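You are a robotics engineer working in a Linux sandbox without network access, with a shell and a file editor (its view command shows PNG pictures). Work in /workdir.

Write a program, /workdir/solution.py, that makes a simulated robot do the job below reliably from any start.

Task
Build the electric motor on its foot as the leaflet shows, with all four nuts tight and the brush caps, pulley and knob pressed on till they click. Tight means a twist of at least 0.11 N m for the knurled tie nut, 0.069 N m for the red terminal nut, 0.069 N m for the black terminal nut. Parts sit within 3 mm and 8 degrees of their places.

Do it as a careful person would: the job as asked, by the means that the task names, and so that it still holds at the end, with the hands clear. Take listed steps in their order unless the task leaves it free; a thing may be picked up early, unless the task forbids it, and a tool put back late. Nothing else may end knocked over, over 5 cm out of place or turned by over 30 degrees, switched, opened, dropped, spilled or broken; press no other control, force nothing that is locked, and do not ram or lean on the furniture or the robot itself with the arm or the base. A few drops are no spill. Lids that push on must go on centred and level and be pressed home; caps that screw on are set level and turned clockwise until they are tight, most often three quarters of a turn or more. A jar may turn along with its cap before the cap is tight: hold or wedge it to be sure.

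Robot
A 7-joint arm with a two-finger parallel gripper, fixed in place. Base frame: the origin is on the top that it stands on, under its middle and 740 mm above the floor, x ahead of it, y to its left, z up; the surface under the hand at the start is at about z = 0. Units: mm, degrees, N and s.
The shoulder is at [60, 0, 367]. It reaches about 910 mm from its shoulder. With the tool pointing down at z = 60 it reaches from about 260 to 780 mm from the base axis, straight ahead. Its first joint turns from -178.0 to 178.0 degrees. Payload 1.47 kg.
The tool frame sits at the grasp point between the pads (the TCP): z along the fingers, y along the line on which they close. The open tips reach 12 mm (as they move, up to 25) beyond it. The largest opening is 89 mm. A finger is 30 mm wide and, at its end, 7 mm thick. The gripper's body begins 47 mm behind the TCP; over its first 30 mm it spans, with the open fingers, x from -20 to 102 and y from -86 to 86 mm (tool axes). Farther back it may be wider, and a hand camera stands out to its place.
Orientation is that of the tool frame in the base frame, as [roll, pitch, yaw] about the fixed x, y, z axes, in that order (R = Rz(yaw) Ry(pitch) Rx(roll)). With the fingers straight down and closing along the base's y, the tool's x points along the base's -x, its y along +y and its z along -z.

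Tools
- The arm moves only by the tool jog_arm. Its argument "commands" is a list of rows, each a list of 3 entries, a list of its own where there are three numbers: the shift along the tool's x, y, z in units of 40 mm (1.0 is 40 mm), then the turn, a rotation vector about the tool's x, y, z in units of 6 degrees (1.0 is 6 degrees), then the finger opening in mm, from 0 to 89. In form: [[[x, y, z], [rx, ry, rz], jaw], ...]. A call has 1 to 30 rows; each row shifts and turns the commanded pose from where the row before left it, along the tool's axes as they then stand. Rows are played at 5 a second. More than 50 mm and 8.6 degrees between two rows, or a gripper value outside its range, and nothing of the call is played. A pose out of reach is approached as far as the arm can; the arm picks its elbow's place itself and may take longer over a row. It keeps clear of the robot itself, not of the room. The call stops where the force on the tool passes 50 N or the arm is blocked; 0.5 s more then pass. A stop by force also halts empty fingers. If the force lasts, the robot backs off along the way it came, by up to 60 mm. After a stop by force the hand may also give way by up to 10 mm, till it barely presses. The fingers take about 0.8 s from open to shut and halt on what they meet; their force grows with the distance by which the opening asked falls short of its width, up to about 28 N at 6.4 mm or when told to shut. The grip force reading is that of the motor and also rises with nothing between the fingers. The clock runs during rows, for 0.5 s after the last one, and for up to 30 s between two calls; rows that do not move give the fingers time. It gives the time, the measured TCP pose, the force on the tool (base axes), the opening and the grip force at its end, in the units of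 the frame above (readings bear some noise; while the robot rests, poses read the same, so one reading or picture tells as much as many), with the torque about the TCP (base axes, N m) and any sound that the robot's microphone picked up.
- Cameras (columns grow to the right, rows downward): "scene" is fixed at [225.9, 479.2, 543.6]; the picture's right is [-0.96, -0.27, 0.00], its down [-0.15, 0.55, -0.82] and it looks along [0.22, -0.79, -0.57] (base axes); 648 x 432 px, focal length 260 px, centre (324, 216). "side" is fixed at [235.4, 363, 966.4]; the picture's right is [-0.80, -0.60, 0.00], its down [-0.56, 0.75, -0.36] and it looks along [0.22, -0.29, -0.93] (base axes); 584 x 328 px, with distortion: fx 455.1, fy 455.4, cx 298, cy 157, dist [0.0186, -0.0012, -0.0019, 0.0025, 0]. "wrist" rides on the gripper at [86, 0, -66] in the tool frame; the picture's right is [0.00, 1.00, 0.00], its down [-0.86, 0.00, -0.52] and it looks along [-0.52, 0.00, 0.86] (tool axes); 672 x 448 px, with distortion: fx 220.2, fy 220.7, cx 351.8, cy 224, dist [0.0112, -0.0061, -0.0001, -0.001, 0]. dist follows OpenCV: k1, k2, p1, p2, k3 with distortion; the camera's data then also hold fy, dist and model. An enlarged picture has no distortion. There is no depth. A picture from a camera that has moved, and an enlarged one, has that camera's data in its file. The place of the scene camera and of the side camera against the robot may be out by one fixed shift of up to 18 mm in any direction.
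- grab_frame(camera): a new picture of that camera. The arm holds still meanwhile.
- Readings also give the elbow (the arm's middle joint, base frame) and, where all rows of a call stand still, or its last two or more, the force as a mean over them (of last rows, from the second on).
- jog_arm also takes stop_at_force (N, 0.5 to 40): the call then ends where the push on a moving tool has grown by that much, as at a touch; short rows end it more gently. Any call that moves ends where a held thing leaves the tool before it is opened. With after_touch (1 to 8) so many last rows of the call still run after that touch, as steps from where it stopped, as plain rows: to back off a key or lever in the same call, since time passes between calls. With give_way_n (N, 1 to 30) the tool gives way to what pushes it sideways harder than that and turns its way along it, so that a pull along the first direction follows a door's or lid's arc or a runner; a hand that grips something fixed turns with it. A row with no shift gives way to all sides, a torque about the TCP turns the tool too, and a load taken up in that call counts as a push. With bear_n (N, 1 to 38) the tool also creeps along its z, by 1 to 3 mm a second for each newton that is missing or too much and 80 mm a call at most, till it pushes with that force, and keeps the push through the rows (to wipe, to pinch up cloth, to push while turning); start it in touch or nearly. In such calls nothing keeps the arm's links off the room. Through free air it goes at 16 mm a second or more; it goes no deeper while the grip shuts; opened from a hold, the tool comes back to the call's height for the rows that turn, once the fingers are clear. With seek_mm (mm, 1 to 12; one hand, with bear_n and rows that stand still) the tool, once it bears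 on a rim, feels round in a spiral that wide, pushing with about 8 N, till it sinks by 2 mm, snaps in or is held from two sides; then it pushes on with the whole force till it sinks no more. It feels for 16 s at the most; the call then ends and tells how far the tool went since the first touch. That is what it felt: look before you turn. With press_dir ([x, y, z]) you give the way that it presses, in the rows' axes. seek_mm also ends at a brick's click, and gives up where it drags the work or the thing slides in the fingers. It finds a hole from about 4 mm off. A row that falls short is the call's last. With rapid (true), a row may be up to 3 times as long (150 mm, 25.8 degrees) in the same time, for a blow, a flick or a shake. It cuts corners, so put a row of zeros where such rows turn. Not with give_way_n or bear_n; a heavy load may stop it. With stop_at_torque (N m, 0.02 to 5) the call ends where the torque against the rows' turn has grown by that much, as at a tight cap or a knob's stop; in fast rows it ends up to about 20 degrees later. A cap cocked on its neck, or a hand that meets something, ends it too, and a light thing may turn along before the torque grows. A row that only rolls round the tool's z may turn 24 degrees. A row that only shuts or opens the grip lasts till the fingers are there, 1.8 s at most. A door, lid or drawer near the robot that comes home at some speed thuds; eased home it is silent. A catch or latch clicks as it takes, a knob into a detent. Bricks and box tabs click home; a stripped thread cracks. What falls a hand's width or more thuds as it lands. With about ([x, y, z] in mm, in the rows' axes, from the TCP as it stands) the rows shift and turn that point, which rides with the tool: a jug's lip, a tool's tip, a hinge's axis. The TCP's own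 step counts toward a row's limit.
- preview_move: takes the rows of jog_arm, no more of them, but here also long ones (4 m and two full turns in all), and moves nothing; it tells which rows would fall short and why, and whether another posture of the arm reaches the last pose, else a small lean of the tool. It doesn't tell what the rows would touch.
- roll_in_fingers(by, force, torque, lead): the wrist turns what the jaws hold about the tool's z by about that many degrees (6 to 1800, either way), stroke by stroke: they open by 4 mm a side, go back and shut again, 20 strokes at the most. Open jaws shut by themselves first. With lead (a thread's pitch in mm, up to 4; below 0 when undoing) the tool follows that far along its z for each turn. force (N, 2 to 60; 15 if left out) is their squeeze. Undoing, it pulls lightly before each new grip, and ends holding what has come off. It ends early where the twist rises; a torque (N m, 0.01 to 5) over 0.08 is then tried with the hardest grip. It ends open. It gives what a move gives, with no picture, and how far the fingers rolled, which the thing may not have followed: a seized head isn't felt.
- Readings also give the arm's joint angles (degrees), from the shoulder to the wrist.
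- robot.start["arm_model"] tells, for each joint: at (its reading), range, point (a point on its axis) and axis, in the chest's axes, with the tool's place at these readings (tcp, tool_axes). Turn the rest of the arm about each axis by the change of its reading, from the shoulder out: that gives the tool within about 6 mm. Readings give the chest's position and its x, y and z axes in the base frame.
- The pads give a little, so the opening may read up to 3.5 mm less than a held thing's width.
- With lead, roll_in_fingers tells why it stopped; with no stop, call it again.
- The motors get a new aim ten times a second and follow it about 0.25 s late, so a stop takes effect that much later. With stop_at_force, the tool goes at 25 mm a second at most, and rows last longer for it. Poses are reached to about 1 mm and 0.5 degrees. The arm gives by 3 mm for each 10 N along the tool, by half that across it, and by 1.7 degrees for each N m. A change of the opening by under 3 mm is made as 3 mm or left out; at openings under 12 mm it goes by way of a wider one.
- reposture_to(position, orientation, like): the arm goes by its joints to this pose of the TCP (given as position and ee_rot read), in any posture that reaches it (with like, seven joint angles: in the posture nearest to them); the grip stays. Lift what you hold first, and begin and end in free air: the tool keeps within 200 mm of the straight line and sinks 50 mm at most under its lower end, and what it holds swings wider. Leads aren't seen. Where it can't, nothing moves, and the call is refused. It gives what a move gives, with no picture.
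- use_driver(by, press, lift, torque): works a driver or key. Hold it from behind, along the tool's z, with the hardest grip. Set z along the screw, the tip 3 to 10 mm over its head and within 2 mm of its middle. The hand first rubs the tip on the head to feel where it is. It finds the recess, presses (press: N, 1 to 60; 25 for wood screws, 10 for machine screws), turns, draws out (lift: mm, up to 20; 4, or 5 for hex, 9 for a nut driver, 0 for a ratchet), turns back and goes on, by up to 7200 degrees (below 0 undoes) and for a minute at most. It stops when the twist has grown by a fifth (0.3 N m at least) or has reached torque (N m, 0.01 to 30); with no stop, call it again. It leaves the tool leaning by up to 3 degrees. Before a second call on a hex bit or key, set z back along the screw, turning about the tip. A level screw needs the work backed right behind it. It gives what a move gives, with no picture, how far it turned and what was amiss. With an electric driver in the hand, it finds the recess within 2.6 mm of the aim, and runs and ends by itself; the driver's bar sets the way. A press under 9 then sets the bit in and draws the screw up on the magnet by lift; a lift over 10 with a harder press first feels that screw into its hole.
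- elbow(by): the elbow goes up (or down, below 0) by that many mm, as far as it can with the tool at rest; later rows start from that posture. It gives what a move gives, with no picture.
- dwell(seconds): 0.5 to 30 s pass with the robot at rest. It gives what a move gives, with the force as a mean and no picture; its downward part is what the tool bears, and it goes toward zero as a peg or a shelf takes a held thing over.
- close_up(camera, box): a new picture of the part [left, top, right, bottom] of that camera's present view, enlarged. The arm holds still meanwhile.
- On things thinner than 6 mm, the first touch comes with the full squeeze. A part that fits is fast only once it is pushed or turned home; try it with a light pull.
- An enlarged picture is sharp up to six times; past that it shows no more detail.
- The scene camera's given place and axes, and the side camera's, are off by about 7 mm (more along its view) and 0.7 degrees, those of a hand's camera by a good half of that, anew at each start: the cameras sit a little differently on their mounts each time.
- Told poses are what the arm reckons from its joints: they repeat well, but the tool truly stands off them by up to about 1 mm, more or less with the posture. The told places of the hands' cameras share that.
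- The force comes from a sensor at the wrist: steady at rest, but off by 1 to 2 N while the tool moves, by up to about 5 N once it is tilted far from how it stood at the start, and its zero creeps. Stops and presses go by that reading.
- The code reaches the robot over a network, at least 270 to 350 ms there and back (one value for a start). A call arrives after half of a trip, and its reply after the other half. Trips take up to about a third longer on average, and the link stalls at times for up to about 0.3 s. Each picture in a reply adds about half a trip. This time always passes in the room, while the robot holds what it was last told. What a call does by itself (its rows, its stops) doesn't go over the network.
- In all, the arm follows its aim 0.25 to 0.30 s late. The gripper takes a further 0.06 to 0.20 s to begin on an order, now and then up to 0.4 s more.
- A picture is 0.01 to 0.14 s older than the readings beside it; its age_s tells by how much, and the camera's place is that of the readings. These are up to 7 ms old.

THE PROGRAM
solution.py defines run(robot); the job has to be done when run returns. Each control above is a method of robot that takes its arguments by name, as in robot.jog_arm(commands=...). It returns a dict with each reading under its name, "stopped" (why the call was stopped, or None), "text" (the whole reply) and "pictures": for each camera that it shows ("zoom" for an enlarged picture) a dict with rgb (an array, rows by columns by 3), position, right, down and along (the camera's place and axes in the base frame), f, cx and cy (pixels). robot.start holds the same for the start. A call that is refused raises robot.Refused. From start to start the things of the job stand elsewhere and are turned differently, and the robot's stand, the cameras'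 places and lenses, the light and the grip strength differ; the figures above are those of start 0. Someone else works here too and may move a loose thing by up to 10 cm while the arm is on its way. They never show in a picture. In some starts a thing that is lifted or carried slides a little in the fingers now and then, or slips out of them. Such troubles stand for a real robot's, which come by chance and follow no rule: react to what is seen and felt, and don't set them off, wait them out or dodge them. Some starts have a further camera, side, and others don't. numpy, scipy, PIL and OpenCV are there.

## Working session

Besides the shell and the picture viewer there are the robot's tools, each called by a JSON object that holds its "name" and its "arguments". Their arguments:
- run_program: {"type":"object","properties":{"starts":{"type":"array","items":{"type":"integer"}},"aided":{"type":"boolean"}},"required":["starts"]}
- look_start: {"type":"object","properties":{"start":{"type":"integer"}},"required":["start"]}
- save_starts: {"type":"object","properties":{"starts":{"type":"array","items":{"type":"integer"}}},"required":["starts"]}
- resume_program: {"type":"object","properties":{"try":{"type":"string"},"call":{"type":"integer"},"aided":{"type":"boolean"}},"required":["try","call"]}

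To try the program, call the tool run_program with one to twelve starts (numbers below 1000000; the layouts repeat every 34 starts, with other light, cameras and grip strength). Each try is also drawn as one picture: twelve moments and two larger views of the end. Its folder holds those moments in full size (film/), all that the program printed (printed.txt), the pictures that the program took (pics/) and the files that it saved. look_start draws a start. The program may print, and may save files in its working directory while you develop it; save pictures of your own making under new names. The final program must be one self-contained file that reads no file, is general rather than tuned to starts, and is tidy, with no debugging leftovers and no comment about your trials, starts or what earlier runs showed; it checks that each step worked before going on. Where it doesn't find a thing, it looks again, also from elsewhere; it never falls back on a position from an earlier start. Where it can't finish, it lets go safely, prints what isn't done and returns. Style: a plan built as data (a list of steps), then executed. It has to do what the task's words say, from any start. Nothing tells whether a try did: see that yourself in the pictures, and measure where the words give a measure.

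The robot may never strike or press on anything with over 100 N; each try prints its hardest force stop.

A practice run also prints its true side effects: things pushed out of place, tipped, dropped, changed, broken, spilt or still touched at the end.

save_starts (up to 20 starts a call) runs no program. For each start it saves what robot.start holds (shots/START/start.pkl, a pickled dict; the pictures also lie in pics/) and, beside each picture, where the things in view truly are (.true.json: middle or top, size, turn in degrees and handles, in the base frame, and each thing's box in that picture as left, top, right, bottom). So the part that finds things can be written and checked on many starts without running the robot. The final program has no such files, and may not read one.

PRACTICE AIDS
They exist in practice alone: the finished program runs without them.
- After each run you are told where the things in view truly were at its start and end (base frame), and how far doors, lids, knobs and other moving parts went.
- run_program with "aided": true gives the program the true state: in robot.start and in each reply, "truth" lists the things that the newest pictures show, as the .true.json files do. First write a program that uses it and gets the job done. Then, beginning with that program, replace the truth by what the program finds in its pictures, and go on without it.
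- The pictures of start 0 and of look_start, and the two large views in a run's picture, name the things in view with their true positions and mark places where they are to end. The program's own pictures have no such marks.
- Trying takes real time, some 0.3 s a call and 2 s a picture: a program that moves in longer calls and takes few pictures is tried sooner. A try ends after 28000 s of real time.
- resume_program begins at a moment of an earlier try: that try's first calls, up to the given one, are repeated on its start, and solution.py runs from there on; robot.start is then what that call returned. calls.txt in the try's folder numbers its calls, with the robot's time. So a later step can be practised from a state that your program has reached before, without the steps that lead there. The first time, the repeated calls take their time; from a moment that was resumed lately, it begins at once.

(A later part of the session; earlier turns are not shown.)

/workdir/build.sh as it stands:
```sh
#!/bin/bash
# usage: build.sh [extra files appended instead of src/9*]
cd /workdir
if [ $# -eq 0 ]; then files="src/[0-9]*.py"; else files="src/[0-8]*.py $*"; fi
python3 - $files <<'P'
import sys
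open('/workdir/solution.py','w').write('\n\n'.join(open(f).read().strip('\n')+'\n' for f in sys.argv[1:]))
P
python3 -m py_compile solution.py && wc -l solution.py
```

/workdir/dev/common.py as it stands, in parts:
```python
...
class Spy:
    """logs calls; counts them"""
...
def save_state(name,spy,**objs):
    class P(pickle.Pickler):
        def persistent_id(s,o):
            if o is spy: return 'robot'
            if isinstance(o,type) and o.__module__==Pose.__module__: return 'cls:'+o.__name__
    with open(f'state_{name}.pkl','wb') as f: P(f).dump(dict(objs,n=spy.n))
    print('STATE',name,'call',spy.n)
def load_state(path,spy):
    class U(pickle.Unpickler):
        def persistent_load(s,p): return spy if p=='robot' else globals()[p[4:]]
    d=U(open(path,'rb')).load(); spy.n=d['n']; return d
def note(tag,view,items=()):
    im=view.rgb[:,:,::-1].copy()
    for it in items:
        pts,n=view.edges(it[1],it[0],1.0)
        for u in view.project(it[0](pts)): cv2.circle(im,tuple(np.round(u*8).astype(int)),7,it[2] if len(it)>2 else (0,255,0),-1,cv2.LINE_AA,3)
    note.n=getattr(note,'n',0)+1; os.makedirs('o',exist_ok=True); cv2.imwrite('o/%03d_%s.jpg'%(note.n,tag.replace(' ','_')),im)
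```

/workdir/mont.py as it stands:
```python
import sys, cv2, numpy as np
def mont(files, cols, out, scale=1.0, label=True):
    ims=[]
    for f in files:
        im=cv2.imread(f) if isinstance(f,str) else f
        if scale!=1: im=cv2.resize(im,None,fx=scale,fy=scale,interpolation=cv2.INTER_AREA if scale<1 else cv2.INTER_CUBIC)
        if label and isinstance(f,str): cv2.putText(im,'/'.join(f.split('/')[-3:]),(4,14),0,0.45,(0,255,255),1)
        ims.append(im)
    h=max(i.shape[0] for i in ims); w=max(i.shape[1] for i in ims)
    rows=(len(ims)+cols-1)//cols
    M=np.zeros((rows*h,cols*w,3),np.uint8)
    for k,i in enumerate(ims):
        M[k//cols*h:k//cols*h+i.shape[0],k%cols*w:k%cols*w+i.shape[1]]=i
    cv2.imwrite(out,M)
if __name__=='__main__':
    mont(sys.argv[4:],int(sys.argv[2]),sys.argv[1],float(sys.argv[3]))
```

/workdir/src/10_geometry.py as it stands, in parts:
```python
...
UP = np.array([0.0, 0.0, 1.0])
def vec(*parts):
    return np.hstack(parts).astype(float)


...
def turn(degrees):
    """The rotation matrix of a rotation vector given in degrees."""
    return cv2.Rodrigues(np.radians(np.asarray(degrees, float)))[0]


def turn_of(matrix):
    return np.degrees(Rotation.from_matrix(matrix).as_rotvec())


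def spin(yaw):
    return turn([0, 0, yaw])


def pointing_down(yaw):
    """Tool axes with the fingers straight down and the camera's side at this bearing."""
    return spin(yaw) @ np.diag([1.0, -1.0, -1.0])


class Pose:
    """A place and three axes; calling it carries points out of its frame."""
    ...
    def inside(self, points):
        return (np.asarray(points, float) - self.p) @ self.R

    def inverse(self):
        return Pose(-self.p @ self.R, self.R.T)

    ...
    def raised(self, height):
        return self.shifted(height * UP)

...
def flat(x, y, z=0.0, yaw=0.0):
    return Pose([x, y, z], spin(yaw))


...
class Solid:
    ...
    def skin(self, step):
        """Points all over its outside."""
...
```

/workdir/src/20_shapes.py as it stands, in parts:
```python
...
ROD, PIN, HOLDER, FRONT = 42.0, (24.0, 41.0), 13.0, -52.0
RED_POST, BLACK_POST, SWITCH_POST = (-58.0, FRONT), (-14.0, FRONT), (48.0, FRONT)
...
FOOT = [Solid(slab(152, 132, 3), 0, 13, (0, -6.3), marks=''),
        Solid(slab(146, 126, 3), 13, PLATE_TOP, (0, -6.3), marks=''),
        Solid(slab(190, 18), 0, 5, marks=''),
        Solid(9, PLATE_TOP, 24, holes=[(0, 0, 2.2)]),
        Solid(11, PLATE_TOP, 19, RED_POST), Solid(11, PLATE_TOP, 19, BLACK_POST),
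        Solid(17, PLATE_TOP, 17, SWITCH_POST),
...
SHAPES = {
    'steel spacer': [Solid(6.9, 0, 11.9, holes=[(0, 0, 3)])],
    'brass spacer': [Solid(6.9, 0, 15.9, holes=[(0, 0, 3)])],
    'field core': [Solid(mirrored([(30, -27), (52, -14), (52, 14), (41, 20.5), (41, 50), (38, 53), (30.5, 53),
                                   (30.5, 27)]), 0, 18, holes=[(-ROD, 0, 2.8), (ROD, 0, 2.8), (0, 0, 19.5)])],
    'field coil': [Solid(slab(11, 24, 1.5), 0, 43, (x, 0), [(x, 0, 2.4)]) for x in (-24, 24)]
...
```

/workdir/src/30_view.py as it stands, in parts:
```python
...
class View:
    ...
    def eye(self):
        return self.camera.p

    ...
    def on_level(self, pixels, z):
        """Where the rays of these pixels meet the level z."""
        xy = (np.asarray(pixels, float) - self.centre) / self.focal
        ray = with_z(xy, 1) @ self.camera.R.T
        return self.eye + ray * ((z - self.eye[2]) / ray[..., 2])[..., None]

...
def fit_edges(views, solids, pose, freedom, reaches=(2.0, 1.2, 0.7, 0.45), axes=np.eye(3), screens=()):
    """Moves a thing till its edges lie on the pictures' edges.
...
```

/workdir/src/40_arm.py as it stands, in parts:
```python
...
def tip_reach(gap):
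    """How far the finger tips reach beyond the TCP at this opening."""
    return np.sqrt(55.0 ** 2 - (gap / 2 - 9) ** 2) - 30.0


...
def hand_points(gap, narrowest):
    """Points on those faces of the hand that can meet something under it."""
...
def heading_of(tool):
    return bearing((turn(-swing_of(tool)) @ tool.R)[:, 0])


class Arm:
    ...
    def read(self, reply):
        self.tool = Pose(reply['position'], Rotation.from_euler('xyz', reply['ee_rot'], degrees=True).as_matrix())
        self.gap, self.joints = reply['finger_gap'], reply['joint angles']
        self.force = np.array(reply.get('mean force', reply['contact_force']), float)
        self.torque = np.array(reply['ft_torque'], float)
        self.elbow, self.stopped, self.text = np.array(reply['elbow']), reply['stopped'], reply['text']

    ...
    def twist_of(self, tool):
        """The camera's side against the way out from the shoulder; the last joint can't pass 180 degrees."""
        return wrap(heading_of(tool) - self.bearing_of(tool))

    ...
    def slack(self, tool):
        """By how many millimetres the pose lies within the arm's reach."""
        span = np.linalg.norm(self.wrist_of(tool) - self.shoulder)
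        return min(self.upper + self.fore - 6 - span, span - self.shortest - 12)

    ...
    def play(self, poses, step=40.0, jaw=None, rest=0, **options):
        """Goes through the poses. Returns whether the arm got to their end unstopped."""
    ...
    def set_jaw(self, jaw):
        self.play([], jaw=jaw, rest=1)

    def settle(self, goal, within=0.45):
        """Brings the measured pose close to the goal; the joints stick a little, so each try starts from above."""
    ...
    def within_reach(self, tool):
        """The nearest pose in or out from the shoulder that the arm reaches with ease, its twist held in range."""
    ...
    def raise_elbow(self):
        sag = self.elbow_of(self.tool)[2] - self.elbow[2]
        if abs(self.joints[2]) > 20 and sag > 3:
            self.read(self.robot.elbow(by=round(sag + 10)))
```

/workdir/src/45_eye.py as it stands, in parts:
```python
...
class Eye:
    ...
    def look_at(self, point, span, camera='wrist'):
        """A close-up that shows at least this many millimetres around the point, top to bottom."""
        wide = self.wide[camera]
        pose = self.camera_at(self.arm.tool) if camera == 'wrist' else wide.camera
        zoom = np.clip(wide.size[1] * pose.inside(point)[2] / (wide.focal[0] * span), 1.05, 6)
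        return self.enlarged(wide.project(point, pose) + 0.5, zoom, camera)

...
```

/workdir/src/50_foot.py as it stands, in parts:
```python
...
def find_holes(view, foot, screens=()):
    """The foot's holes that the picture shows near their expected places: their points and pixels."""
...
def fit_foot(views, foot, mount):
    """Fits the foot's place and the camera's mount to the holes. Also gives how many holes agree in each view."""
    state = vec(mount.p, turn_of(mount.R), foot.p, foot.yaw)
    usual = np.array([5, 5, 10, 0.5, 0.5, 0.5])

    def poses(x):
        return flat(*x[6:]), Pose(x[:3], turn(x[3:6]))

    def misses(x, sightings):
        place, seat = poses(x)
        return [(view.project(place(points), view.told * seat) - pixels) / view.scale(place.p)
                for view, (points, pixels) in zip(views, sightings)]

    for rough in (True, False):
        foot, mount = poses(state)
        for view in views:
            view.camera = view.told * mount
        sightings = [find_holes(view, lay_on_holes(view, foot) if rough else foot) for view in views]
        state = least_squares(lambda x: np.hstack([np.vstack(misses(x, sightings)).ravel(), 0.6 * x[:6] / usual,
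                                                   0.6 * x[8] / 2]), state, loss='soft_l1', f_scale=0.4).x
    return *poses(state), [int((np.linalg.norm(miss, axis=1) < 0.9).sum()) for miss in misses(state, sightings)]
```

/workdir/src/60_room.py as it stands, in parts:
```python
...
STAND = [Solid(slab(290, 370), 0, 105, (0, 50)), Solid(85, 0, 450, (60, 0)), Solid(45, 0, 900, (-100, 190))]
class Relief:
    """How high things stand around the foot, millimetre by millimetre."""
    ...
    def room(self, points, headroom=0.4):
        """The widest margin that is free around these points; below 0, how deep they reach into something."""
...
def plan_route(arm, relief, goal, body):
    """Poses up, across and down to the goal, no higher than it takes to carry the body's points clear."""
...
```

```bash
cd /workdir; python3 - <<'E'
s=open('src/50_foot.py').read()
s=s.replace("state = vec(mount.p, turn_of(mount.R), foot.p, foot.yaw)","state = vec(mount.p, turn_of(mount.R), foot.p[:2], foot.yaw)")
s=s.replace("return flat(*x[6:]), Pose","return flat(x[6], x[7], 0, x[8]), Pose")
s=s.replace("""np.hstack([np.vstack(misses(x, sightings)).ravel(), 0.6 * x[:6] / usual,
                                                   0.6 * x[8] / 2]), state, loss='soft_l1', f_scale=0.4).x""","""vec(np.vstack(misses(x, sightings)).ravel(), 0.6 * x[:6] / usual),
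                              state, loss='soft_l1', f_scale=0.4).x""")
open('src/50_foot.py','w').write(s)
s=open('src/40_arm.py').read()
s=s.replace("if abs(self.joints[2]) > 20 and sag > 3:","if sag > 8:")
open('src/40_arm.py','w').write(s)
E
cat > src/25_plan.py <<'E'
# How a part is gripped: across this width, the finger tips this high over its underside (a leaning hand's lower
# corner no lower than floor), closing along this bearing of its own frame (None for round parts).
Grip = namedtuple('Grip', 'width tips floor closing')
GRIPS = {
    'steel spacer': Grip(13.8, 2, 1.6, None), 'brass spacer': Grip(13.8, 3, 1.6, None),
    'field core': Grip(54, 3, 1.6, 90), 'field coil': Grip(59, 32.5, 32, 0), 'armature': Grip(4, 52, 44, None),
    'brush plate': Grip(48, -3, -7.4, 90), 'tie nut': Grip(19.2, 2, 1.6, None), 'carbon brush': Grip(6, 14, 13, None),
    'brush cap': Grip(14, 4, 2, None), 'pulley': Grip(26, 1.6, 1.6, None), 'red nut': Grip(18.6, 2.5, 1.6, None),
    'black nut': Grip(18.6, 2.5, 1.6, None), 'switch wheel': Grip(13.6, 4.2, 4, None), 'switch knob': Grip(16, 2.5, 1.6, None),
}

# A step sets a part at a place of the foot. Its underside meets the pin or hole at the height entry and ends at seat.
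Step = namedtuple('Step', 'part at entry seat finish')
PLAN = [
    Step('steel spacer', (-ROD, 0), 75, 14, 'slide'),
    Step('steel spacer', (ROD, 0), 75, 14, 'slide'),
    Step('field core', (0, 0), 75, 26, 'slide'),
    Step('brass spacer', (-ROD, 0), 75, 44, 'slide'),
    Step('brass spacer', (ROD, 0), 75, 44, 'slide'),
    Step('field coil', (0, PIN[1]), 34, 14, 'slide'),
    Step('armature', (0, 0), 24, 14, 'slide'),
    Step('brush plate', (0, 0), 100, 60, 'slide'),
    Step('tie nut', (-ROD, 0), 75, 63, 'screw'),
    Step('tie nut', (ROD, 0), 75, 63, 'screw'),
    Step('carbon brush', (0, HOLDER), 71, 53.6, 'slide'),
    Step('carbon brush', (0, -HOLDER), 71, 53.6, 'slide'),
    Step('brush cap', (0, HOLDER), 78, 63, 'press'),
    Step('brush cap', (0, -HOLDER), 78, 63, 'press'),
    Step('pulley', (0, 0), 100, 90, 'press'),
    Step('black nut', BLACK_POST, 26, 19, 'screw'),
    Step('red nut', RED_POST, 26, 19, 'screw'),
    Step('switch wheel', SWITCH_POST, 38, 17, 'slide'),
    Step('switch knob', SWITCH_POST, 38, 29.5, 'press'),
]
E
cat > dev/e3.py <<'E'
class Thing:
    def __init__(self,kind,pose): self.kind,self.pose=kind,pose
    @property
    def solids(self): return SHAPES[self.kind]
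NAMES={'motor armature':'armature','copper switch wheel':'switch wheel','knurled tie nut':'tie nut','teal motor pulley':'pulley','cream switch knob':'switch knob','red terminal nut':'red nut','black terminal nut':'black nut'}
def things_from_truth(n):
    th={}
    for f in glob.glob(f'/workdir/shots/{n%34}/pics/*.true.json'):
        for t in json.load(open(f))['things']: th[(t['name'],tuple(t['centre']))]=t
    out=[]
    for t in th.values():
        k=NAMES.get(t['name'],t['name']); p=flat(*t['centre'][:2],t['foot_top_z'][0],t['yaw'])
        if k=='field core': p=p*flat(0,-13)
        out.append(Thing(k,p))
    return out
def hand_on(kind,heading,lean,aside=0):
    g=GRIPS[kind]; s,c=np.sin(np.radians(abs(lean))),np.cos(np.radians(lean)); side=1 if lean>=0 else -1
    z=max(g.floor,g.tips-16*s); d=np.clip((g.tips+2.5-z)*c/max(s,1e-6),4.5,max(16*c,4.5))
    R=pointing_down(heading)@turn([0,lean,0]); out=spin(heading)[:,0]
    return Pose(-side*d*out+aside*out+z*UP-R@[-side*16,0,tip_reach(g.width)],R)
def P(w,g): return hand_points(round(w+g),round(w))
class B:
    def __init__(s,robot,arm,eye,foot,things):
        s.robot,s.arm,s.eye,s.foot,s.things,s.built=robot,arm,eye,foot,things,[]
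        s.ground=np.zeros(Relief.SIZE,np.float32)
        for y in range(165,300): s.ground[640-340:640+90,520+y]=min(265,(y-160)*2)
    def relief(s,without=None):
        return Relief(s.foot,s.ground,[(s.foot,FOOT),(Pose(),STAND)]+[(t.pose,t.solids) for t in s.things+s.built if t is not without])
    def screens(s,without=None):
        return [(s.foot,FOOT)]+[(t.pose,t.solids) for t in s.things+s.built if t is not without and np.linalg.norm(t.pose.p-without.pose.p)<150]
    def cost(s,rel,tool,pts):
        tw=abs(s.arm.twist_of(tool)); sl=min(s.arm.slack(tool),s.arm.slack(tool.raised(30)))
        if tw>160 or sl<0: return 1e3
        r=rel.room(tool(pts))
        return {12:0,6:1,3:4,1.5:12,0:40}.get(r,100-r)+max(0,tw-100)/10+tw/200+max(0,15-sl)/3
    def travel(s,rel,goal,body,jaw=None):
        ok=s.arm.play(plan_route(s.arm,rel,goal,body),step=45,jaw=jaw,rest=1); s.arm.raise_elbow()
        if not ok: print('TRAVEL SHORT',s.arm.tool.p-goal.p,s.arm.stopped)
    def seats(s,step):
        g=GRIPS[step.part]; yaws=range(0,360,10) if g.closing is None else (0,) if step.part=='field core' else (0,180)
        return [s.foot*flat(*step.at,step.seat+(4.5 if step.part=='carbon brush' else 0),y) for y in yaws]
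    def placing(s,rel,step,held):
        pts=P(GRIPS[step.part].width,7)
        return min([(s.cost(rel,seat*held.inverse(),pts),i,seat) for i,seat in enumerate(s.seats(step))])
    def grasp(s,rel,thing,step):
        g=GRIPS[thing.kind]; best=(1e9,); pts=P(g.width,14)
        for lean in (0,10,-10,20,-20,28,-28,36):
            if best[0]<abs(lean)*.5+3: break
            for aside in ((0,) if thing.kind!='carbon brush' or lean else (8,-8)):
                pc=None
                for h in (range(0,360,10) if g.closing is None else (g.closing-90,g.closing+90)):
                    hand=hand_on(thing.kind,h,lean,aside); c=s.cost(rel,thing.pose*hand,pts)+abs(lean)*.5
                    if c<best[0]:
                        if pc is None or g.closing is not None: pc=s.placing(rel,step,hand.inverse())[0]
                        if c+pc<best[0]: best=(c+pc,hand,h,lean,aside,pc)
        print('  grasp cost %.1f heading %d lean %d aside %d placecost %.1f'%(best[0],*best[2:]))
        return best[1]
    def fit(s,thing,tag,freedom,reaches,axes=np.eye(3)):
        size=max(np.ptp(np.vstack([q.corners for q in thing.solids]),axis=0).max(),max(q.high for q in thing.solids))
        v=s.eye.look_at(thing.pose([0,0,max(q.high for q in thing.solids)/2]),size*1.2+22)
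        f=fit_edges([v],thing.solids,thing.pose,freedom,reaches,axes,s.screens(thing))
        print('  fit %s support %.2f n %d moved'%(tag,f.support,f.seen),(f.pose.p-thing.pose.p)@axes,turn_of(f.pose.R@thing.pose.R.T)@axes)
        note(thing.kind+'_'+tag,v,[(f.pose,thing.solids)]); return f
    def pick(s,thing,step):
        arm=s.arm; g=GRIPS[thing.kind]; rel=s.relief(thing); hand=s.grasp(rel,thing,step); top=max(q.high for q in thing.solids)
        up=max(35,top-g.floor+8); yaw=0 if g.closing is None else 5
        s.travel(s.relief(),arm.within_reach((thing.pose*hand).raised(up)),P(g.width,14),jaw=g.width+14)
        thing.pose=s.fit(thing,'hover',[3,3,0,0,0,yaw],(3,2,1.2,.7,.45)).pose
        tool=thing.pose*hand
        arm.play([tool.raised(min(up,top-g.floor+6))],rest=1); ok=arm.play([tool],step=5,rest=1,stop_at_force=6); print('  down',ok,arm.tool.p-tool.p,arm.force)
        arm.settle(tool,.6)
        arm.set_jaw(max(0,g.width-7)); print('  gap',arm.gap,arm.force)
        thing.pose=s.fit(thing,'closed',[1,1,0,0,0,yaw],(1.5,1,.6,.4),axes=spin(heading_of(arm.tool))).pose
        s.held=arm.tool.inverse()*thing.pose; print('  held',s.held.p,'nominal',hand.inverse().p)
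        arm.play([arm.aim.raised(15)],step=8); arm.play([arm.within_reach(arm.aim.raised(15))],rest=2); print('  lifted',arm.gap,arm.force)
        thing.pose=arm.tool*s.held; s.fit(thing,'lifted',[2,.5,2,0,3,0],(1.5,1,.6,.4),axes=arm.tool.R)
        return rel
    def bring(s,thing,step,rel):
        arm=s.arm; g=GRIPS[thing.kind]; seat=s.placing(rel,step,s.held)[2]; tool=seat*s.held.inverse(); rise=step.entry-s.foot.inside(seat.p)[2]
        if thing.kind in('armature','field coil'): rise=35
        body=np.vstack([P(g.width,1)]+[s.held(q.skin(3)) for q in thing.solids])
        s.travel(rel,tool.raised(rise+14),body); arm.play([tool.raised(rise+4)],step=5,rest=1); arm.settle(tool.raised(rise+4))
        thing.pose=arm.tool*s.held; s.fit(thing,'above',[2,.5,2,0,3,0],(1.5,1,.6,.4),axes=arm.tool.R)
        v=s.eye.look_at(s.foot([*step.at,step.entry-10]),110); note('target',v,[(s.foot,FOOT)]+[(t.pose,t.solids,(255,255,0)) for t in s.built[-3:]])
        Ph,U=find_holes(v,s.foot,[(t.pose,t.solids) for t in s.built+[thing]]); 
        if len(Ph): d=s.foot.inside(v.on_level(U,s.foot(Ph)[0,2]))-Ph; print('  holes',len(Ph),np.median(d,0)[:2],d.std(0)[:2])
        return tool,seat
    def where(s,tag=''):
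        p=s.foot.inverse()*s.arm.tool*s.held; t=[l for l in s.arm.text.split('\n') if 'sound' in l.lower() or 'heard' in l.lower()]
        print('   ',tag,'part at',p.p,'F',s.arm.force@s.foot.R,'T',s.arm.torque,'gap',s.arm.gap,s.arm.stopped,t); return p.p
    def lower(s,goal,step,force,tag=''):
        ok=s.arm.play([goal],step=step,rest=2,stop_at_force=force); s.where(tag); return ok
    def release(s,thing,seat,up):
        arm=s.arm; arm.set_jaw(GRIPS[thing.kind].width+7); arm.play([arm.aim.raised(up)],step=15,rest=1)
        s.things.remove(thing); thing.pose=seat; s.built.append(thing)
    def take(s,step):
        print(step); return min([t for t in s.things if t.kind==step.part],key=lambda t:abs(np.hypot(*t.pose.p[:2])-480))
    def slide(s,step):
        t=s.take(step); rel=s.pick(t,step); tool,seat=s.bring(t,step,rel); rise=step.entry-s.foot.inside(seat.p)[2]
        ok=s.lower(tool.raised(rise+2),4,5,'near') and s.lower(tool.raised(rise-5),1,5,'enter')
        if ok and t.kind=='brush plate': ok=s.lower(tool.raised(17),4,6,'rods') and s.lower(tool.raised(10),1,5,'on rods')
        if ok and t.kind=='field core' or ok and rise>10: ok=s.lower(tool.raised(3),4,8,'slide')
        if not ok: raise SystemError('stuck')
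        s.lower(tool.raised(-2 if t.kind!='carbon brush' else 0),1,4,'seat')
        s.release(t,s.foot*flat(*step.at,step.seat,seat.yaw-s.foot.yaw),max(35,rise+10) if t.kind!='armature' else 60); s.fit(t,'placed',[1,1,1,0,0,0],(1.5,1,.6,.4),axes=s.foot.R)
E
cat > dev/r.py <<'E'
def run(robot):
    robot=Spy(robot); d=load_state('/workdir/runs/011_start0/state_cal.pkl',robot)
    b=B(robot,d['arm'],d['eye'],d['foot'],things_from_truth(0))
    for i in range(7): b.slide(PLAN[i]); save_state(str(i),robot,b=b)
E
./build.sh dev/common.py dev/e3.py dev/r.py
```

```text
1003 solution.py
```

{"name": "resume_program", "arguments": {"try": "011_start0", "call": 16}}

```text
start 0: the program ran to its end; ended at 280 s after 152 calls; force stops 0; side effects: none; picture: runs/012_start0/film.png
truly, at the start (base frame, mm): steel spacer middle [511.0, 187.0, 6.0], turned -116.0 degrees; brass spacer middle [315.0, 92.0, 8.0], turned 31.0 degrees; steel spacer middle [393.0, 292.0, 6.0], turned 119.0 degrees; brass spacer middle [784.0, 182.0, 8.0], turned 110.0 degrees; field core middle [627.0, 214.0, 9.0], turned -136.0 degrees; field coil middle [453.0, 221.0, 22.0], turned -155.0 degrees; motor armature middle [602.0, 372.0, 43.0], turned 165.0 degrees; brush plate middle [425.0, -96.0, 15.0], turned -143.0 degrees; copper switch wheel middle [635.0, 82.0, 6.0], turned 75.0 degrees; knurled tie nut middle [515.0, -57.0, 5.0], turned -95.0 degrees; knurled tie nut middle [343.0, -189.0, 5.0], turned -62.0 degrees; brush cap middle [370.0, -12.0, 8.0], turned 119.0 degrees; brush cap middle [151.0, -48.0, 8.0], turned -77.0 degrees; teal motor pulley middle [356.0, 206.0, 7.0], turned 145.0 degrees; cream switch knob middle [388.0, 243.0, 7.0], turned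 17.0 degrees; red terminal nut middle [336.0, 53.0, 6.0], turned 26.0 degrees
truly, at the end (base frame, mm): steel spacer middle [463.0, 43.0, 20.0], turned -166.0 degrees; brass spacer middle [522.0, 102.0, 52.0], turned 25.0 degrees; steel spacer middle [523.0, 102.0, 20.0], turned 94.0 degrees; brass spacer middle [463.0, 43.0, 52.0], turned 104.0 degrees; field core middle [502.0, 64.0, 35.0], turned -135.0 degrees; field coil middle [522.0, 44.0, 36.0], turned 45.0 degrees; motor armature middle [493.0, 73.0, 59.0], turned 134.0 degrees; brush plate middle [425.0, -96.0, 15.0], turned -143.0 degrees; copper switch wheel middle [635.0, 82.0, 6.0], turned 75.0 degrees; knurled tie nut middle [515.0, -57.0, 5.0], turned -95.0 degrees; knurled tie nut middle [343.0, -189.0, 5.0], turned -62.0 degrees; brush cap middle [370.0, -12.0, 8.0], turned 119.0 degrees; brush cap middle [151.0, -48.0, 8.0], turned -77.0 degrees; teal motor pulley middle [356.0, 206.0, 7.0], turned 145.0 degrees; cream switch knob middle [388.0, 243.0, 7.0], turned 17.0 degrees; red terminal nut middle [336.0, 53.0, 6.0], turned 26.0 degrees
s the tool got []
  fit placed support 0.85 n 107 moved [ 0.01 -0.    0.53] [0. 0. 0.]
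STATE 4 call 122
Step(part='field coil', at=(0, 41.0), entry=34, seat=14, finish='slide')
  grasp cost 0.7 heading -90 lean 0 aside 0 placecost 0.3
  fit hover support 0.81 n 272 moved [0.16 0.05 0.  ] [ 0.    0.   -0.34]
  down True [ 0.04 -0.25  0.86] [ 0.   0.2 -0.1]
  gap 59.2 [-0.24 -0.01  1.15]
  fit closed support 0.71 n 224 moved [-0.2   0.33  0.  ] [ 0.    0.   -0.07]
  held [ 0.14 -0.36 54.1 ] nominal [ 0.    0.   53.54]
  lifted 59.2 [-0.19  0.15 -1.01]
  fit lifted support 0.78 n 226 moved [-0.43  0.25  0.02] [ 0.    0.14 -0.  ]
  fit above support 0.75 n 226 moved [ 0.19  0.19 -0.06] [-0.    0.36  0.  ]
  holes 16 [-0.11  0.12] [0.05 0.16]
    near part at [-0.07 40.59 35.49] F [-0.16 -0.18 -0.99] T [-0.06  0.    0.  ] gap 59.2 None []
    enter part at [-0.14 40.89 28.69] F [-0.05 -0.18 -1.09] T [-0.03 -0.03  0.  ] gap 59.2 None []
    slide part at [-0.14 40.75 16.89] F [-0.32 -0.11 -1.03] T [-0.05 -0.01  0.  ] gap 59.2 None []
    seat part at [-0.66 41.03 13.89] F [-0.28 -0.14  0.1 ] T [-0.05 -0.03  0.  ] gap 59.2 stopped in row 6: the force on the tool changed by as much as was asked; the commanded pose now lies on the row's line, as far along as the tool got []
  fit placed support 0.66 n 222 moved [0.18 0.49 0.21] [0. 0. 0.]
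STATE 5 call 148
Step(part='armature', at=(0, 0), entry=24, seat=14, finish='slide')
  grasp cost 0.0 heading 230 lean 0 aside 0 placecost 0.0
  fit hover support 0.80 n 264 moved [-0.42 -0.34  0.  ] [0. 0. 0.]
  down True [ 0.02 -0.46  0.25] [0.  0.2 0. ]
  gap 4.0 [0.08 0.15 0.12]
  fit closed support 0.62 n 173 moved [-0.49 -1.07  0.  ] [0. 0. 0.]
  held [-0.29 -0.27 76.9 ] nominal [ 0.    0.   76.55]
  lifted 4.0 [-0.24  0.24 -0.96]
  fit lifted support 0.83 n 181 moved [-0.06  0.05  1.51] [-0.    1.14  0.  ]
  fit above support 0.66 n 183 moved [ 0.68  0.11 -0.05] [0.  0.9 0. ]
  holes 5 [-0.04 -0.07] [0.02 0.05]
    near part at [-0.5  -0.22 25.39] F [-0.2  -0.28 -1.26] T [-0.06 -0.01  0.  ] gap 4.0 None []
    enter part at [-0.29 -0.44 18.89] F [-0.02 -0.26 -1.34] T [-0.07 -0.01  0.01] gap 4.0 None []
    seat part at [-0.5  -0.51 15.89] F [ 0.14 -0.42  0.1 ] T [-0.06 -0.01  0.  ] gap 4.0 stopped in row 5: the force on the tool changed by as much as was asked; the commanded pose now lies on the row's line, as far along as the tool got []
  fit placed support 0.87 n 186 moved [-0.12  0.03  1.8 ] [0. 0. 0.]
STATE 6 call 168
```

```bash
cd /workdir; sed -i 's/stopped in row \([0-9]*\): the force on the tool changed.*got/FORCE \1/' runs/012_start0/printed.txt; head -75 runs/012_start0/printed.txt | cut -c1-150; python3 mont.py v/a.png 6 0.48 runs/012_start0/o/*.jpg
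```

```text
Step(part='steel spacer', at=(-42.0, 0), entry=75, seat=14, finish='slide')
  grasp cost 4.0 heading 280 lean 0 aside 0 placecost 4.0
  fit hover support 0.60 n 135 moved [ 0.52 -0.33  0.  ] [0. 0. 0.]
  down True [0.48 0.03 0.54] [-0.1  0.1 -0.1]
  gap 13.6 [-0.06 -0.02 -0.02]
  fit closed support 0.70 n 102 moved [-0.44 -0.43  0.  ] [0. 0. 0.]
  held [-0.6   0.14 27.5 ] nominal [ 0.    0.   26.96]
  lifted 13.6 [-0.19  0.    0.01]
  fit lifted support 0.81 n 102 moved [-0.25  0.12  0.83] [0.   2.07 0.  ]
  fit above support 0.83 n 102 moved [-0.6  -0.06  0.67] [0.   2.19 0.  ]
  holes 41 [ 0.14 -0.08] [0.07 0.1 ]
    near part at [-41.49  -0.37  77.69] F [ 0.09 -0.1  -0.23] T [ 0.   -0.03  0.02] gap 13.6 None []
    enter part at [-41.91  -0.37  70.39] F [ 0.11 -0.07 -0.07] T [-0.01 -0.03  0.01] gap 13.6 None []
    slide part at [-41.2   -0.36  16.39] F [-0.02 -0.06 -0.21] T [ 0.   -0.03  0.01] gap 13.6 None []
    seat part at [-41.72  -0.09  13.89] F [ 0.21 -0.07  0.3 ] T [-0.02 -0.02  0.01] gap 13.6 FORCE 5 []
  fit placed support 0.82 n 80 moved [-0.6   0.28  0.11] [0. 0. 0.]
STATE 0 call 36
Step(part='steel spacer', at=(42.0, 0), entry=75, seat=14, finish='slide')
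  grasp cost 16.2 heading 170 lean 0 aside 0 placecost 4.0
  fit hover support 0.60 n 134 moved [0.26 0.29 0.  ] [0. 0. 0.]
  down True [ 0.24 -0.29 -0.16] [-0.1  0.  -0.1]
  gap 13.6 [-0.18  0.1  -0.03]
  fit closed support 0.70 n 101 moved [-0.02 -0.39  0.  ] [0. 0. 0.]
  held [ 0.1   0.16 26.9 ] nominal [ 0.    0.   26.96]
  lifted 13.6 [-0.27 -0.13 -0.03]
  fit lifted support 0.84 n 103 moved [-0.84  0.12  1.19] [-0.    2.11 -0.  ]
  fit above support 0.88 n 103 moved [-1.19  0.13  1.22] [ 0.    2.14 -0.  ]
  holes 30 [0.35 0.28] [0.07 0.09]
    near part at [41.85 -0.28 77.29] F [ 0.02 -0.01 -0.33] T [0.01 0.   0.  ] gap 13.6 None []
    enter part at [41.46  0.39 69.99] F [ 0.62  0.05 -0.33] T [-0.02  0.    0.  ] gap 13.6 None []
    slide part at [41.57  0.42 16.79] F [ 0.07 -0.11 -0.25] T [-0.05  0.    0.01] gap 13.6 None []
    seat part at [41.99  0.14 14.19] F [-0.07 -0.07  0.2 ] T [-0.03  0.    0.01] gap 13.6 FORCE 6 []
  fit placed support 0.85 n 80 moved [-0.89  0.43  0.17] [0. 0. 0.]
STATE 1 call 57
Step(part='field core', at=(0, 0), entry=75, seat=26, finish='slide')
  grasp cost 1.3 heading 180 lean 0 aside 0 placecost 1.2
  fit hover support 0.88 n 765 moved [-0.13 -0.18  0.  ] [ 0.    0.   -0.06]
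  down True [ 0.96 -0.57 -0.47] [ 0.   0.2 -0.1]
  gap 54.0 [ 0.13 -0.04  0.32]
  fit closed support 0.82 n 661 moved [-0.27  0.13  0.  ] [ 0.    0.   -0.07]
  held [-0.67  0.12 25.3 ] nominal [ 0.    0.   24.97]
  lifted 54.0 [-0.23 -0.09 -5.29]
  fit lifted support 0.88 n 660 moved [-0.08  0.09  0.29] [-0.   -0.04  0.  ]
  fit above support 0.90 n 660 moved [-0.22 -0.18  0.2 ] [-0.    0.29  0.  ]
  holes 5 [-0.02  0.2 ] [0.04 0.03]
    near part at [ 0.05 -0.2  77.19] F [ 0.   -0.06 -5.53] T [-0.01  0.02  0.01] gap 54.0 None []
    enter part at [ 0.05 -0.34 69.39] F [-0.08  0.03 -5.54] T [-0.02  0.02  0.01] gap 54.0 None []
    slide part at [-0.09  0.23 29.49] F [ 0.06 -0.08 -5.54] T [ 0.02 -0.01  0.01] gap 54.0 None []
    seat part at [-0.23  0.37 26.39] F [ 0.   -0.14 -5.3 ] T [-0.01  0.01  0.  ] gap 54.0 FORCE 6 []
  fit placed support 0.92 n 724 moved [-0.2   0.63 -0.22] [0. 0. 0.]
STATE 2 call 79
Step(part='brass spacer', at=(-42.0, 0), entry=75, seat=44, finish='slide')
  grasp cost 4.0 heading 350 lean 0 aside 0 placecost 4.0
  fit hover support 0.67 n 138 moved [ 0.04 -0.49  0.  ] [0. 0. 0.]
  down True [-0.24 -0.81 -0.46] [-0.1  0.3  0.1]
  gap 13.6 [0.01 0.25 0.02]
  fit closed support 0.66 n 102 moved [-0.24 -0.23  0.  ] [0. 0. 0.]
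  held [-0.67  0.02 27.8 ] nominal [ 0.    0.   27.96]
  lifted 13.6 [-0.26  0.24 -0.07]
  fit lifted support 0.98 n 104 moved [-1.75 -0.31  1.71] [-0.    1.68 -0.  ]
  fit above support 0.88 n 101 moved [-1.1  -0.06  1.47] [-0.    1.97  0.  ]
  holes 17 [ 0.26 -0.25] [0.12 0.06]
    near part at [-42.42   0.39  77.49] F [-0.02 -0.09 -0.24] T [-0.03 -0.01  0.01] gap 13.6 None []
    enter part at [-41.96   0.07  70.19] F [ 0.02 -0.2  -0.28] T [-0.04 -0.03  0.  ] gap 13.6 None []
    slide part at [-42.31  -0.29  47.59] F [ 0.04 -0.08 -0.34] T [-0.02 -0.04  0.  ] gap 13.6 None []
    seat part at [-41.82  -0.36  44.09] F [-0.14 -0.14  0.1 ] T [-0.02  0.    0.  ] gap 13.6 FORCE 6 []
  fit placed support 0.91 n 89 moved [ 0.04 -0.1   0.1 ] [0. 0. 0.]
STATE 3 call 101
Step(part='brass spacer', at=(42.0, 0), entry=75, seat=44, finish='slide')
  grasp cost 12.0 heading 260 lean 10 aside 0 placecost 4.0
  fit hover support 0.83 n 134 moved [0.23 0.17 0.  ] [0. 0. 0.]
  down True [ 0.44 -0.62  0.54] [ 0.   0.  -0.1]
  gap 13.6 [-0.1   0.09  0.03]
  fit closed support 0.81 n 104 moved [-0.11 -0.04  0.  ] [0. 0. 0.]
  held [-1.25  0.2  29.43] nominal [-0.76 -0.   29.27]
```

View /workdir/v/a.png

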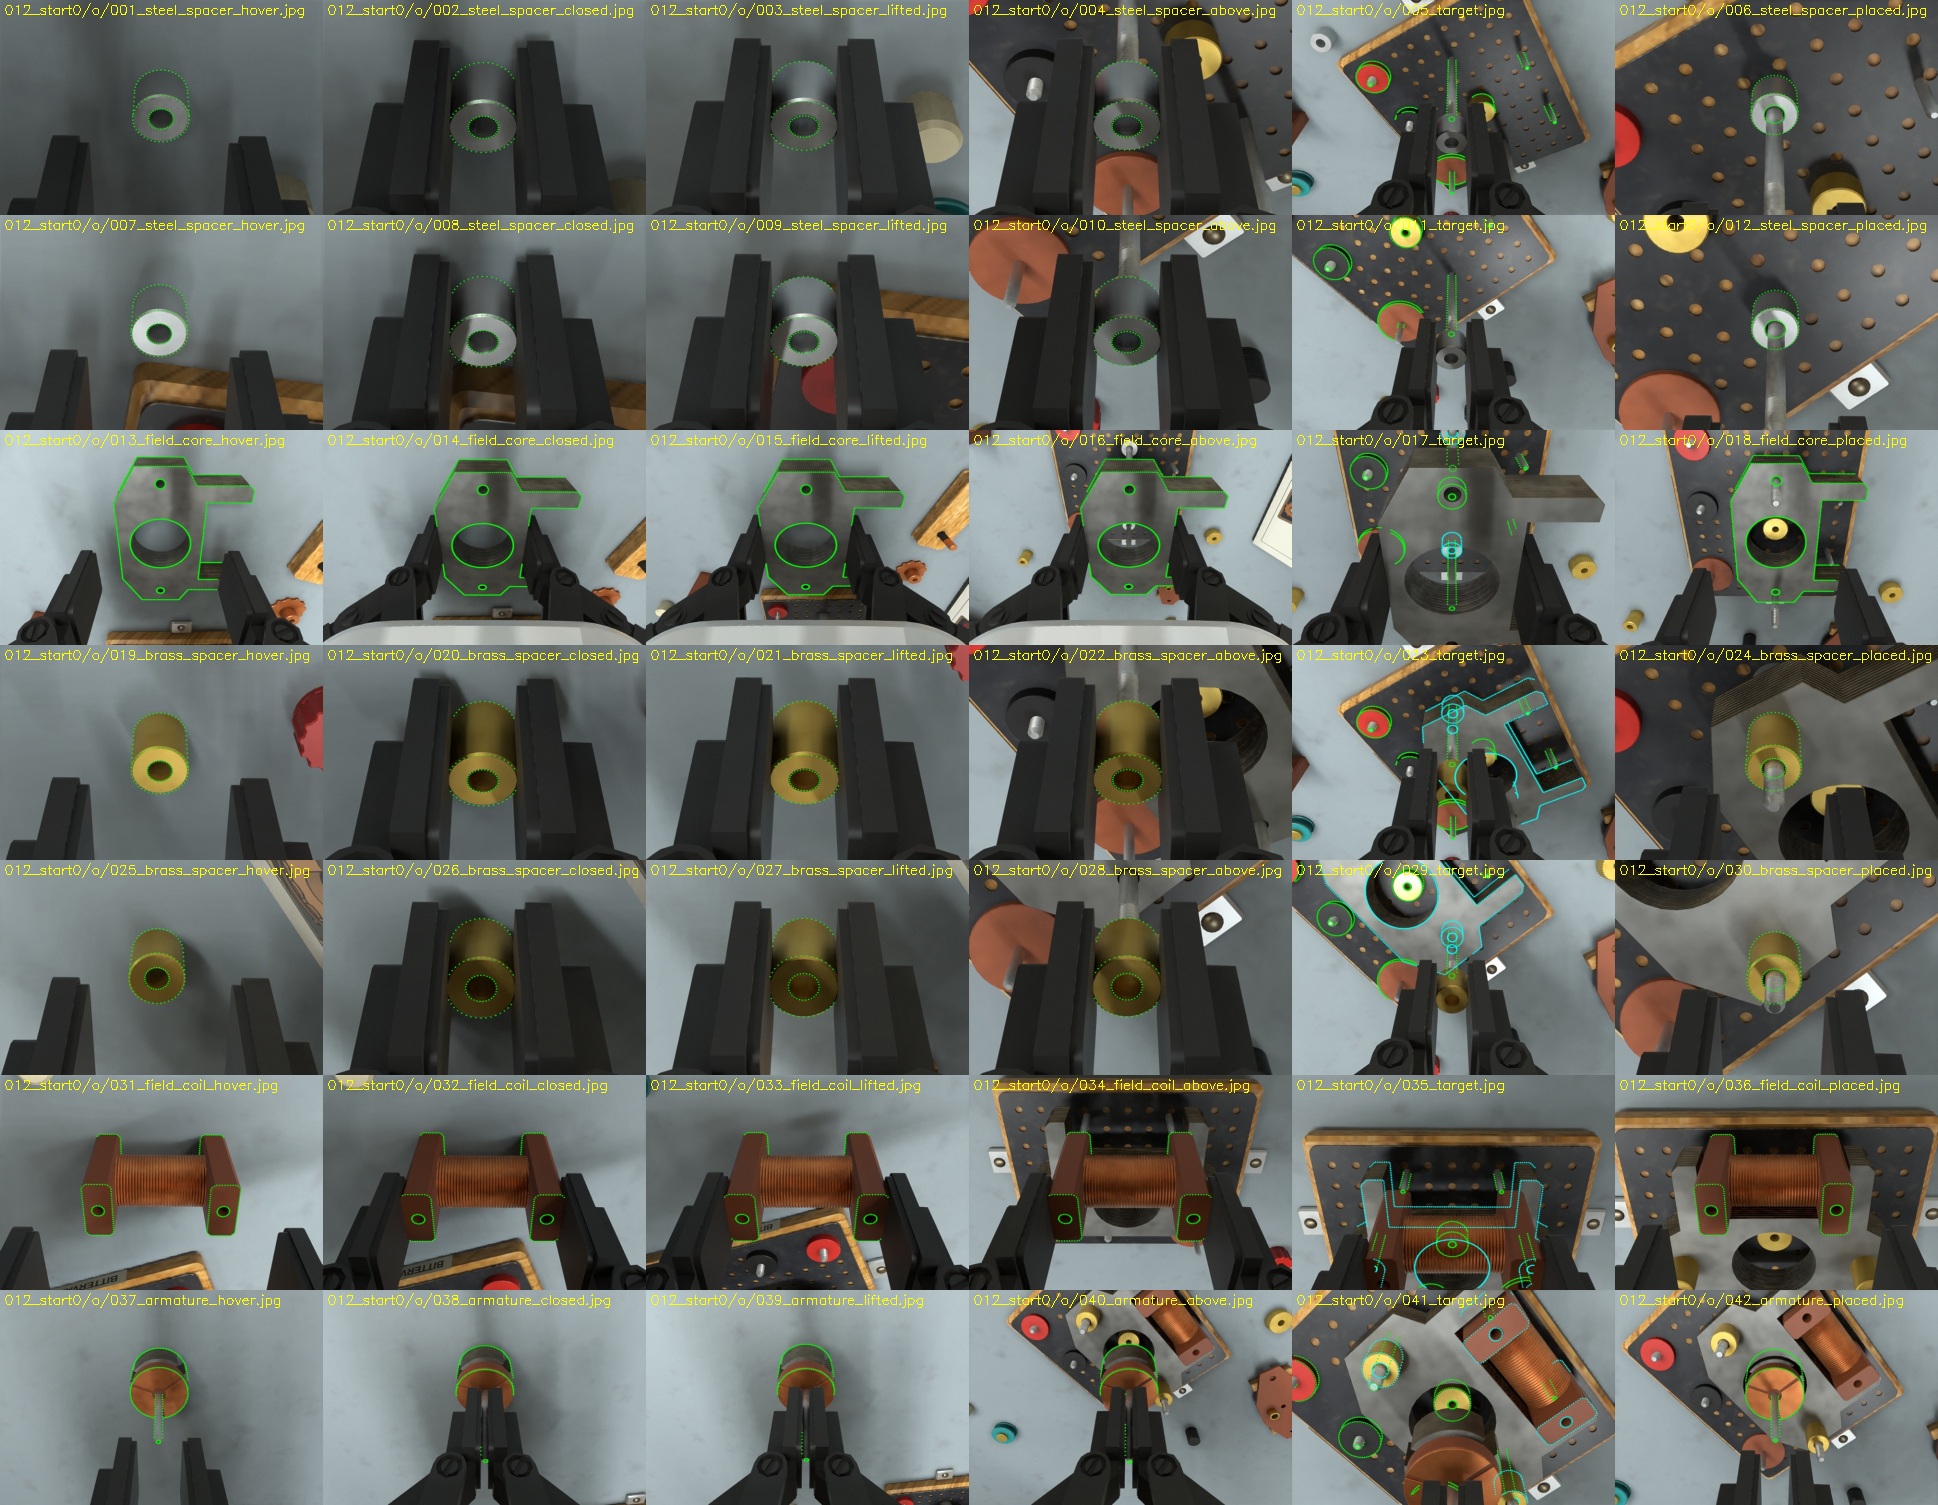

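```bash
cd /workdir; sed -i "s/Step('armature', (0, 0), 24, 14, 'slide')/Step('armature', (0, 0), 24, 16, 'slide')/; s/Step('brush plate', (0, 0), 100, 60/Step('brush plate', (0, 0), 102, 60/; s/Step('pulley', (0, 0), 100, 90/Step('pulley', (0, 0), 102, 92/; s/71, 53.6/71, 55.6/" src/25_plan.py
python3 - <<'E'
s=open('/workdir/dev/e3.py').read()
s=s.replace("s.arm.stopped,t); return p.p","(s.arm.stopped or '')[:45],t,s.arm.text.split('joints allow')[-1].split(chr(10))[1:]); return p.p")
open('/workdir/dev/e3.py','w').write(s)
E
cat > dev/r.py <<'E'
def run(robot):
    robot=Spy(robot); b=load_state('/workdir/runs/012_start0/state_6.pkl',robot)['b']; arm=b.arm
    b.built[-1].pose=b.built[-1].pose.raised(2)
    b.fit(b.built[-1],'lean',[.3,.3,.5,3,3,0],(2,1.5,1,.6,.4),axes=b.foot.R)
    b.slide(PLAN[7]); save_state('7',robot,b=b)
    step=PLAN[8]; t=b.take(step); rel=b.pick(t,step); tool,seat=b.bring(t,step,rel)
    b.lower(tool.raised(13),4,5,'near'); b.lower(tool.raised(-1),.7,3,'enter'); b.t=t; b.tool=tool
    save_state('nut',robot,b=b)
    print(arm.joints)
    for i in range(8):
        r=robot.jog_arm(commands=[[[0,0,0],[0,0,2],arm.jaw]]*2,bear_n=3); arm.read(r); b.where('turn %d'%(24*(i+1)))
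E
./build.sh dev/common.py dev/e3.py dev/r.py
```

```text
1010 solution.py
```

{"name": "resume_program", "arguments": {"try": "012_start0", "call": 168}}

```text
start 0: the program ran to its end; ended at 355 s after 48 calls; force stops 0; side effects: em nut0 is still touched; picture: runs/013_start0/film.png
truly, at the start (base frame, mm): steel spacer middle [511.0, 187.0, 6.0], turned -116.0 degrees; brass spacer middle [315.0, 92.0, 8.0], turned 31.0 degrees; steel spacer middle [393.0, 292.0, 6.0], turned 119.0 degrees; brass spacer middle [784.0, 182.0, 8.0], turned 110.0 degrees; field core middle [627.0, 214.0, 9.0], turned -136.0 degrees; field coil middle [453.0, 221.0, 22.0], turned -155.0 degrees; motor armature middle [602.0, 372.0, 43.0], turned 165.0 degrees; brush plate middle [425.0, -96.0, 15.0], turned -143.0 degrees; copper switch wheel middle [635.0, 82.0, 6.0], turned 75.0 degrees; knurled tie nut middle [515.0, -57.0, 5.0], turned -95.0 degrees; knurled tie nut middle [343.0, -189.0, 5.0], turned -62.0 degrees; brush cap middle [370.0, -12.0, 8.0], turned 119.0 degrees; brush cap middle [151.0, -48.0, 8.0], turned -77.0 degrees; teal motor pulley middle [356.0, 206.0, 7.0], turned 145.0 degrees; cream switch knob middle [388.0, 243.0, 7.0], turned 17.0 degrees; red terminal nut middle [336.0, 53.0, 6.0], turned 26.0 degrees
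truly, at the end (base frame, mm): steel spacer middle [463.0, 43.0, 20.0], turned -166.0 degrees; brass spacer middle [522.0, 102.0, 52.0], turned 25.0 degrees; steel spacer middle [523.0, 102.0, 20.0], turned 94.0 degrees; brass spacer middle [463.0, 43.0, 52.0], turned 104.0 degrees; field core middle [502.0, 64.0, 35.0], turned -135.0 degrees; field coil middle [522.0, 44.0, 36.0], turned 45.0 degrees; motor armature middle [493.0, 73.0, 59.0], turned 134.0 degrees; brush plate middle [493.0, 73.0, 66.0], turned -135.0 degrees; carbon brush middle [717.0, 141.0, 16.0], turned -153.0 degrees; carbon brush middle [683.0, 124.0, 16.0], turned -153.0 degrees; copper switch wheel middle [635.0, 82.0, 6.0], turned 75.0 degrees; knurled tie nut middle [523.0, 102.0, 72.0], turned 83.0 degrees; knurled tie nut middle [343.0, -189.0, 5.0], turned -62.0 degrees; brush cap middle [370.0, -12.0, 8.0], turned 119.0 degrees; brush cap middle [151.0, -48.0, 8.0], turned -77.0 degrees; teal motor pulley middle [356.0, 206.0, 7.0], turned 145.0 degrees
rt 0.74 n 145 moved [-1.64  0.12  1.11] [-0.   -0.97 -0.  ]
  fit above support 0.80 n 145 moved [-1.86  0.45  1.67] [-0.    0.07  0.  ]
  holes 14 [0.22 0.12] [0.13 0.05]
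    near part at [-42.31   0.    75.79] F [-0.25 -0.47 -0.16] T [-0.1  -0.04 -0.01] gap 19.6  [] ['chest position: [0.2, 0.1, 367.1]', 'chest axes: [[1.0, 0.0, 0.0], [0.0, 1.0, 0.0], [0.0, 0.0, 1.0]]']
    enter part at [-42.06  -0.37  68.09] F [-0.14 -0.28 -0.2 ] T [-0.07  0.01 -0.02] gap 19.6 stopped in row 13: the force on the tool chan [] ['chest position: [0.2, 0.1, 367.1]', 'chest axes: [[1.0, 0.0, 0.0], [0.0, 1.0, 0.0], [0.0, 0.0, 1.0]]', "stopped in row 13: the force on the tool changed by as much as was asked; the commanded pose now lies on the row's line, as far along as the tool got"]
STATE nut call 208
[7.2, 25.0, 5.0, 127.6, -4.6, 27.6, 0.9]
    turn 24 part at [-42.16  -0.31  67.99] F [ 0.72 -3.39  4.7 ] T [-0.11  0.02  0.01] gap 19.6  [] ['chest position: [0.2, 0.1, 367.1]', 'chest axes: [[1.0, 0.0, 0.0001], [0.0, 1.0, 0.0], [-0.0001, 0.0, 1.0]]']
    turn 48 part at [-42.29  -0.26  67.89] F [-0.69 -2.97  2.6 ] T [-0.08  0.01  0.01] gap 19.6  [] ['chest position: [0.2, 0.1, 367.1]', 'chest axes: [[1.0, 0.0, 0.0], [0.0, 1.0, 0.0], [0.0, 0.0, 1.0]]']
    turn 72 part at [-42.34  -0.06  67.89] F [-0.83 -3.12  2.9 ] T [-0.08  0.04  0.  ] gap 19.6  [] ['chest position: [0.2, 0.1, 367.1]', 'chest axes: [[1.0, 0.0, 0.0], [0.0, 1.0, 0.0], [0.0, 0.0, 1.0]]']
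    turn 96 part at [-42.26   0.03  67.59] F [-1.12 -3.4   2.3 ] T [-0.01  0.04  0.  ] gap 19.6  [] ['chest position: [0.2, 0.1, 367.1]', 'chest axes: [[1.0, 0.0, 0.0], [0.0, 1.0, 0.0], [0.0, 0.0, 1.0]]']
    turn 120 part at [-42.23   0.1   67.59] F [-0.62 -3.89  3.  ] T [-0.1   0.01  0.  ] gap 19.6  [] ['chest position: [0.2, 0.1, 367.1]', 'chest axes: [[1.0, 0.0, 0.0], [0.0, 1.0, 0.0], [0.0, 0.0, 1.0]]']
    turn 144 part at [-42.08   0.19  67.49] F [-2.46 -2.91  1.6 ] T [-0.08 -0.03  0.  ] gap 19.6  [] ['chest position: [0.2, 0.1, 367.1]', 'chest axes: [[1.0, 0.0, 0.0], [0.0, 1.0, 0.0], [0.0, 0.0, 1.0]]']
    turn 168 part at [-41.92   0.18  67.39] F [-0.7  -2.27  4.3 ] T [-0.08  0.05  0.  ] gap 19.6  [] ['chest position: [0.2, 0.1, 367.1]', 'chest axes: [[1.0, 0.0, 0.0001], [0.0, 1.0, 0.0], [-0.0001, 0.0, 1.0]]']
    turn 192 part at [-41.9    0.11  67.59] F [-1.05 -1.77  4.4 ] T [-0.05 -0.04  0.  ] gap 19.6  [] ['chest position: [0.2, 0.1, 367.1]', 'chest axes: [[1.0, 0.0, 0.0001], [0.0, 1.0, 0.0], [-0.0001, 0.0, 1.0]]']
```

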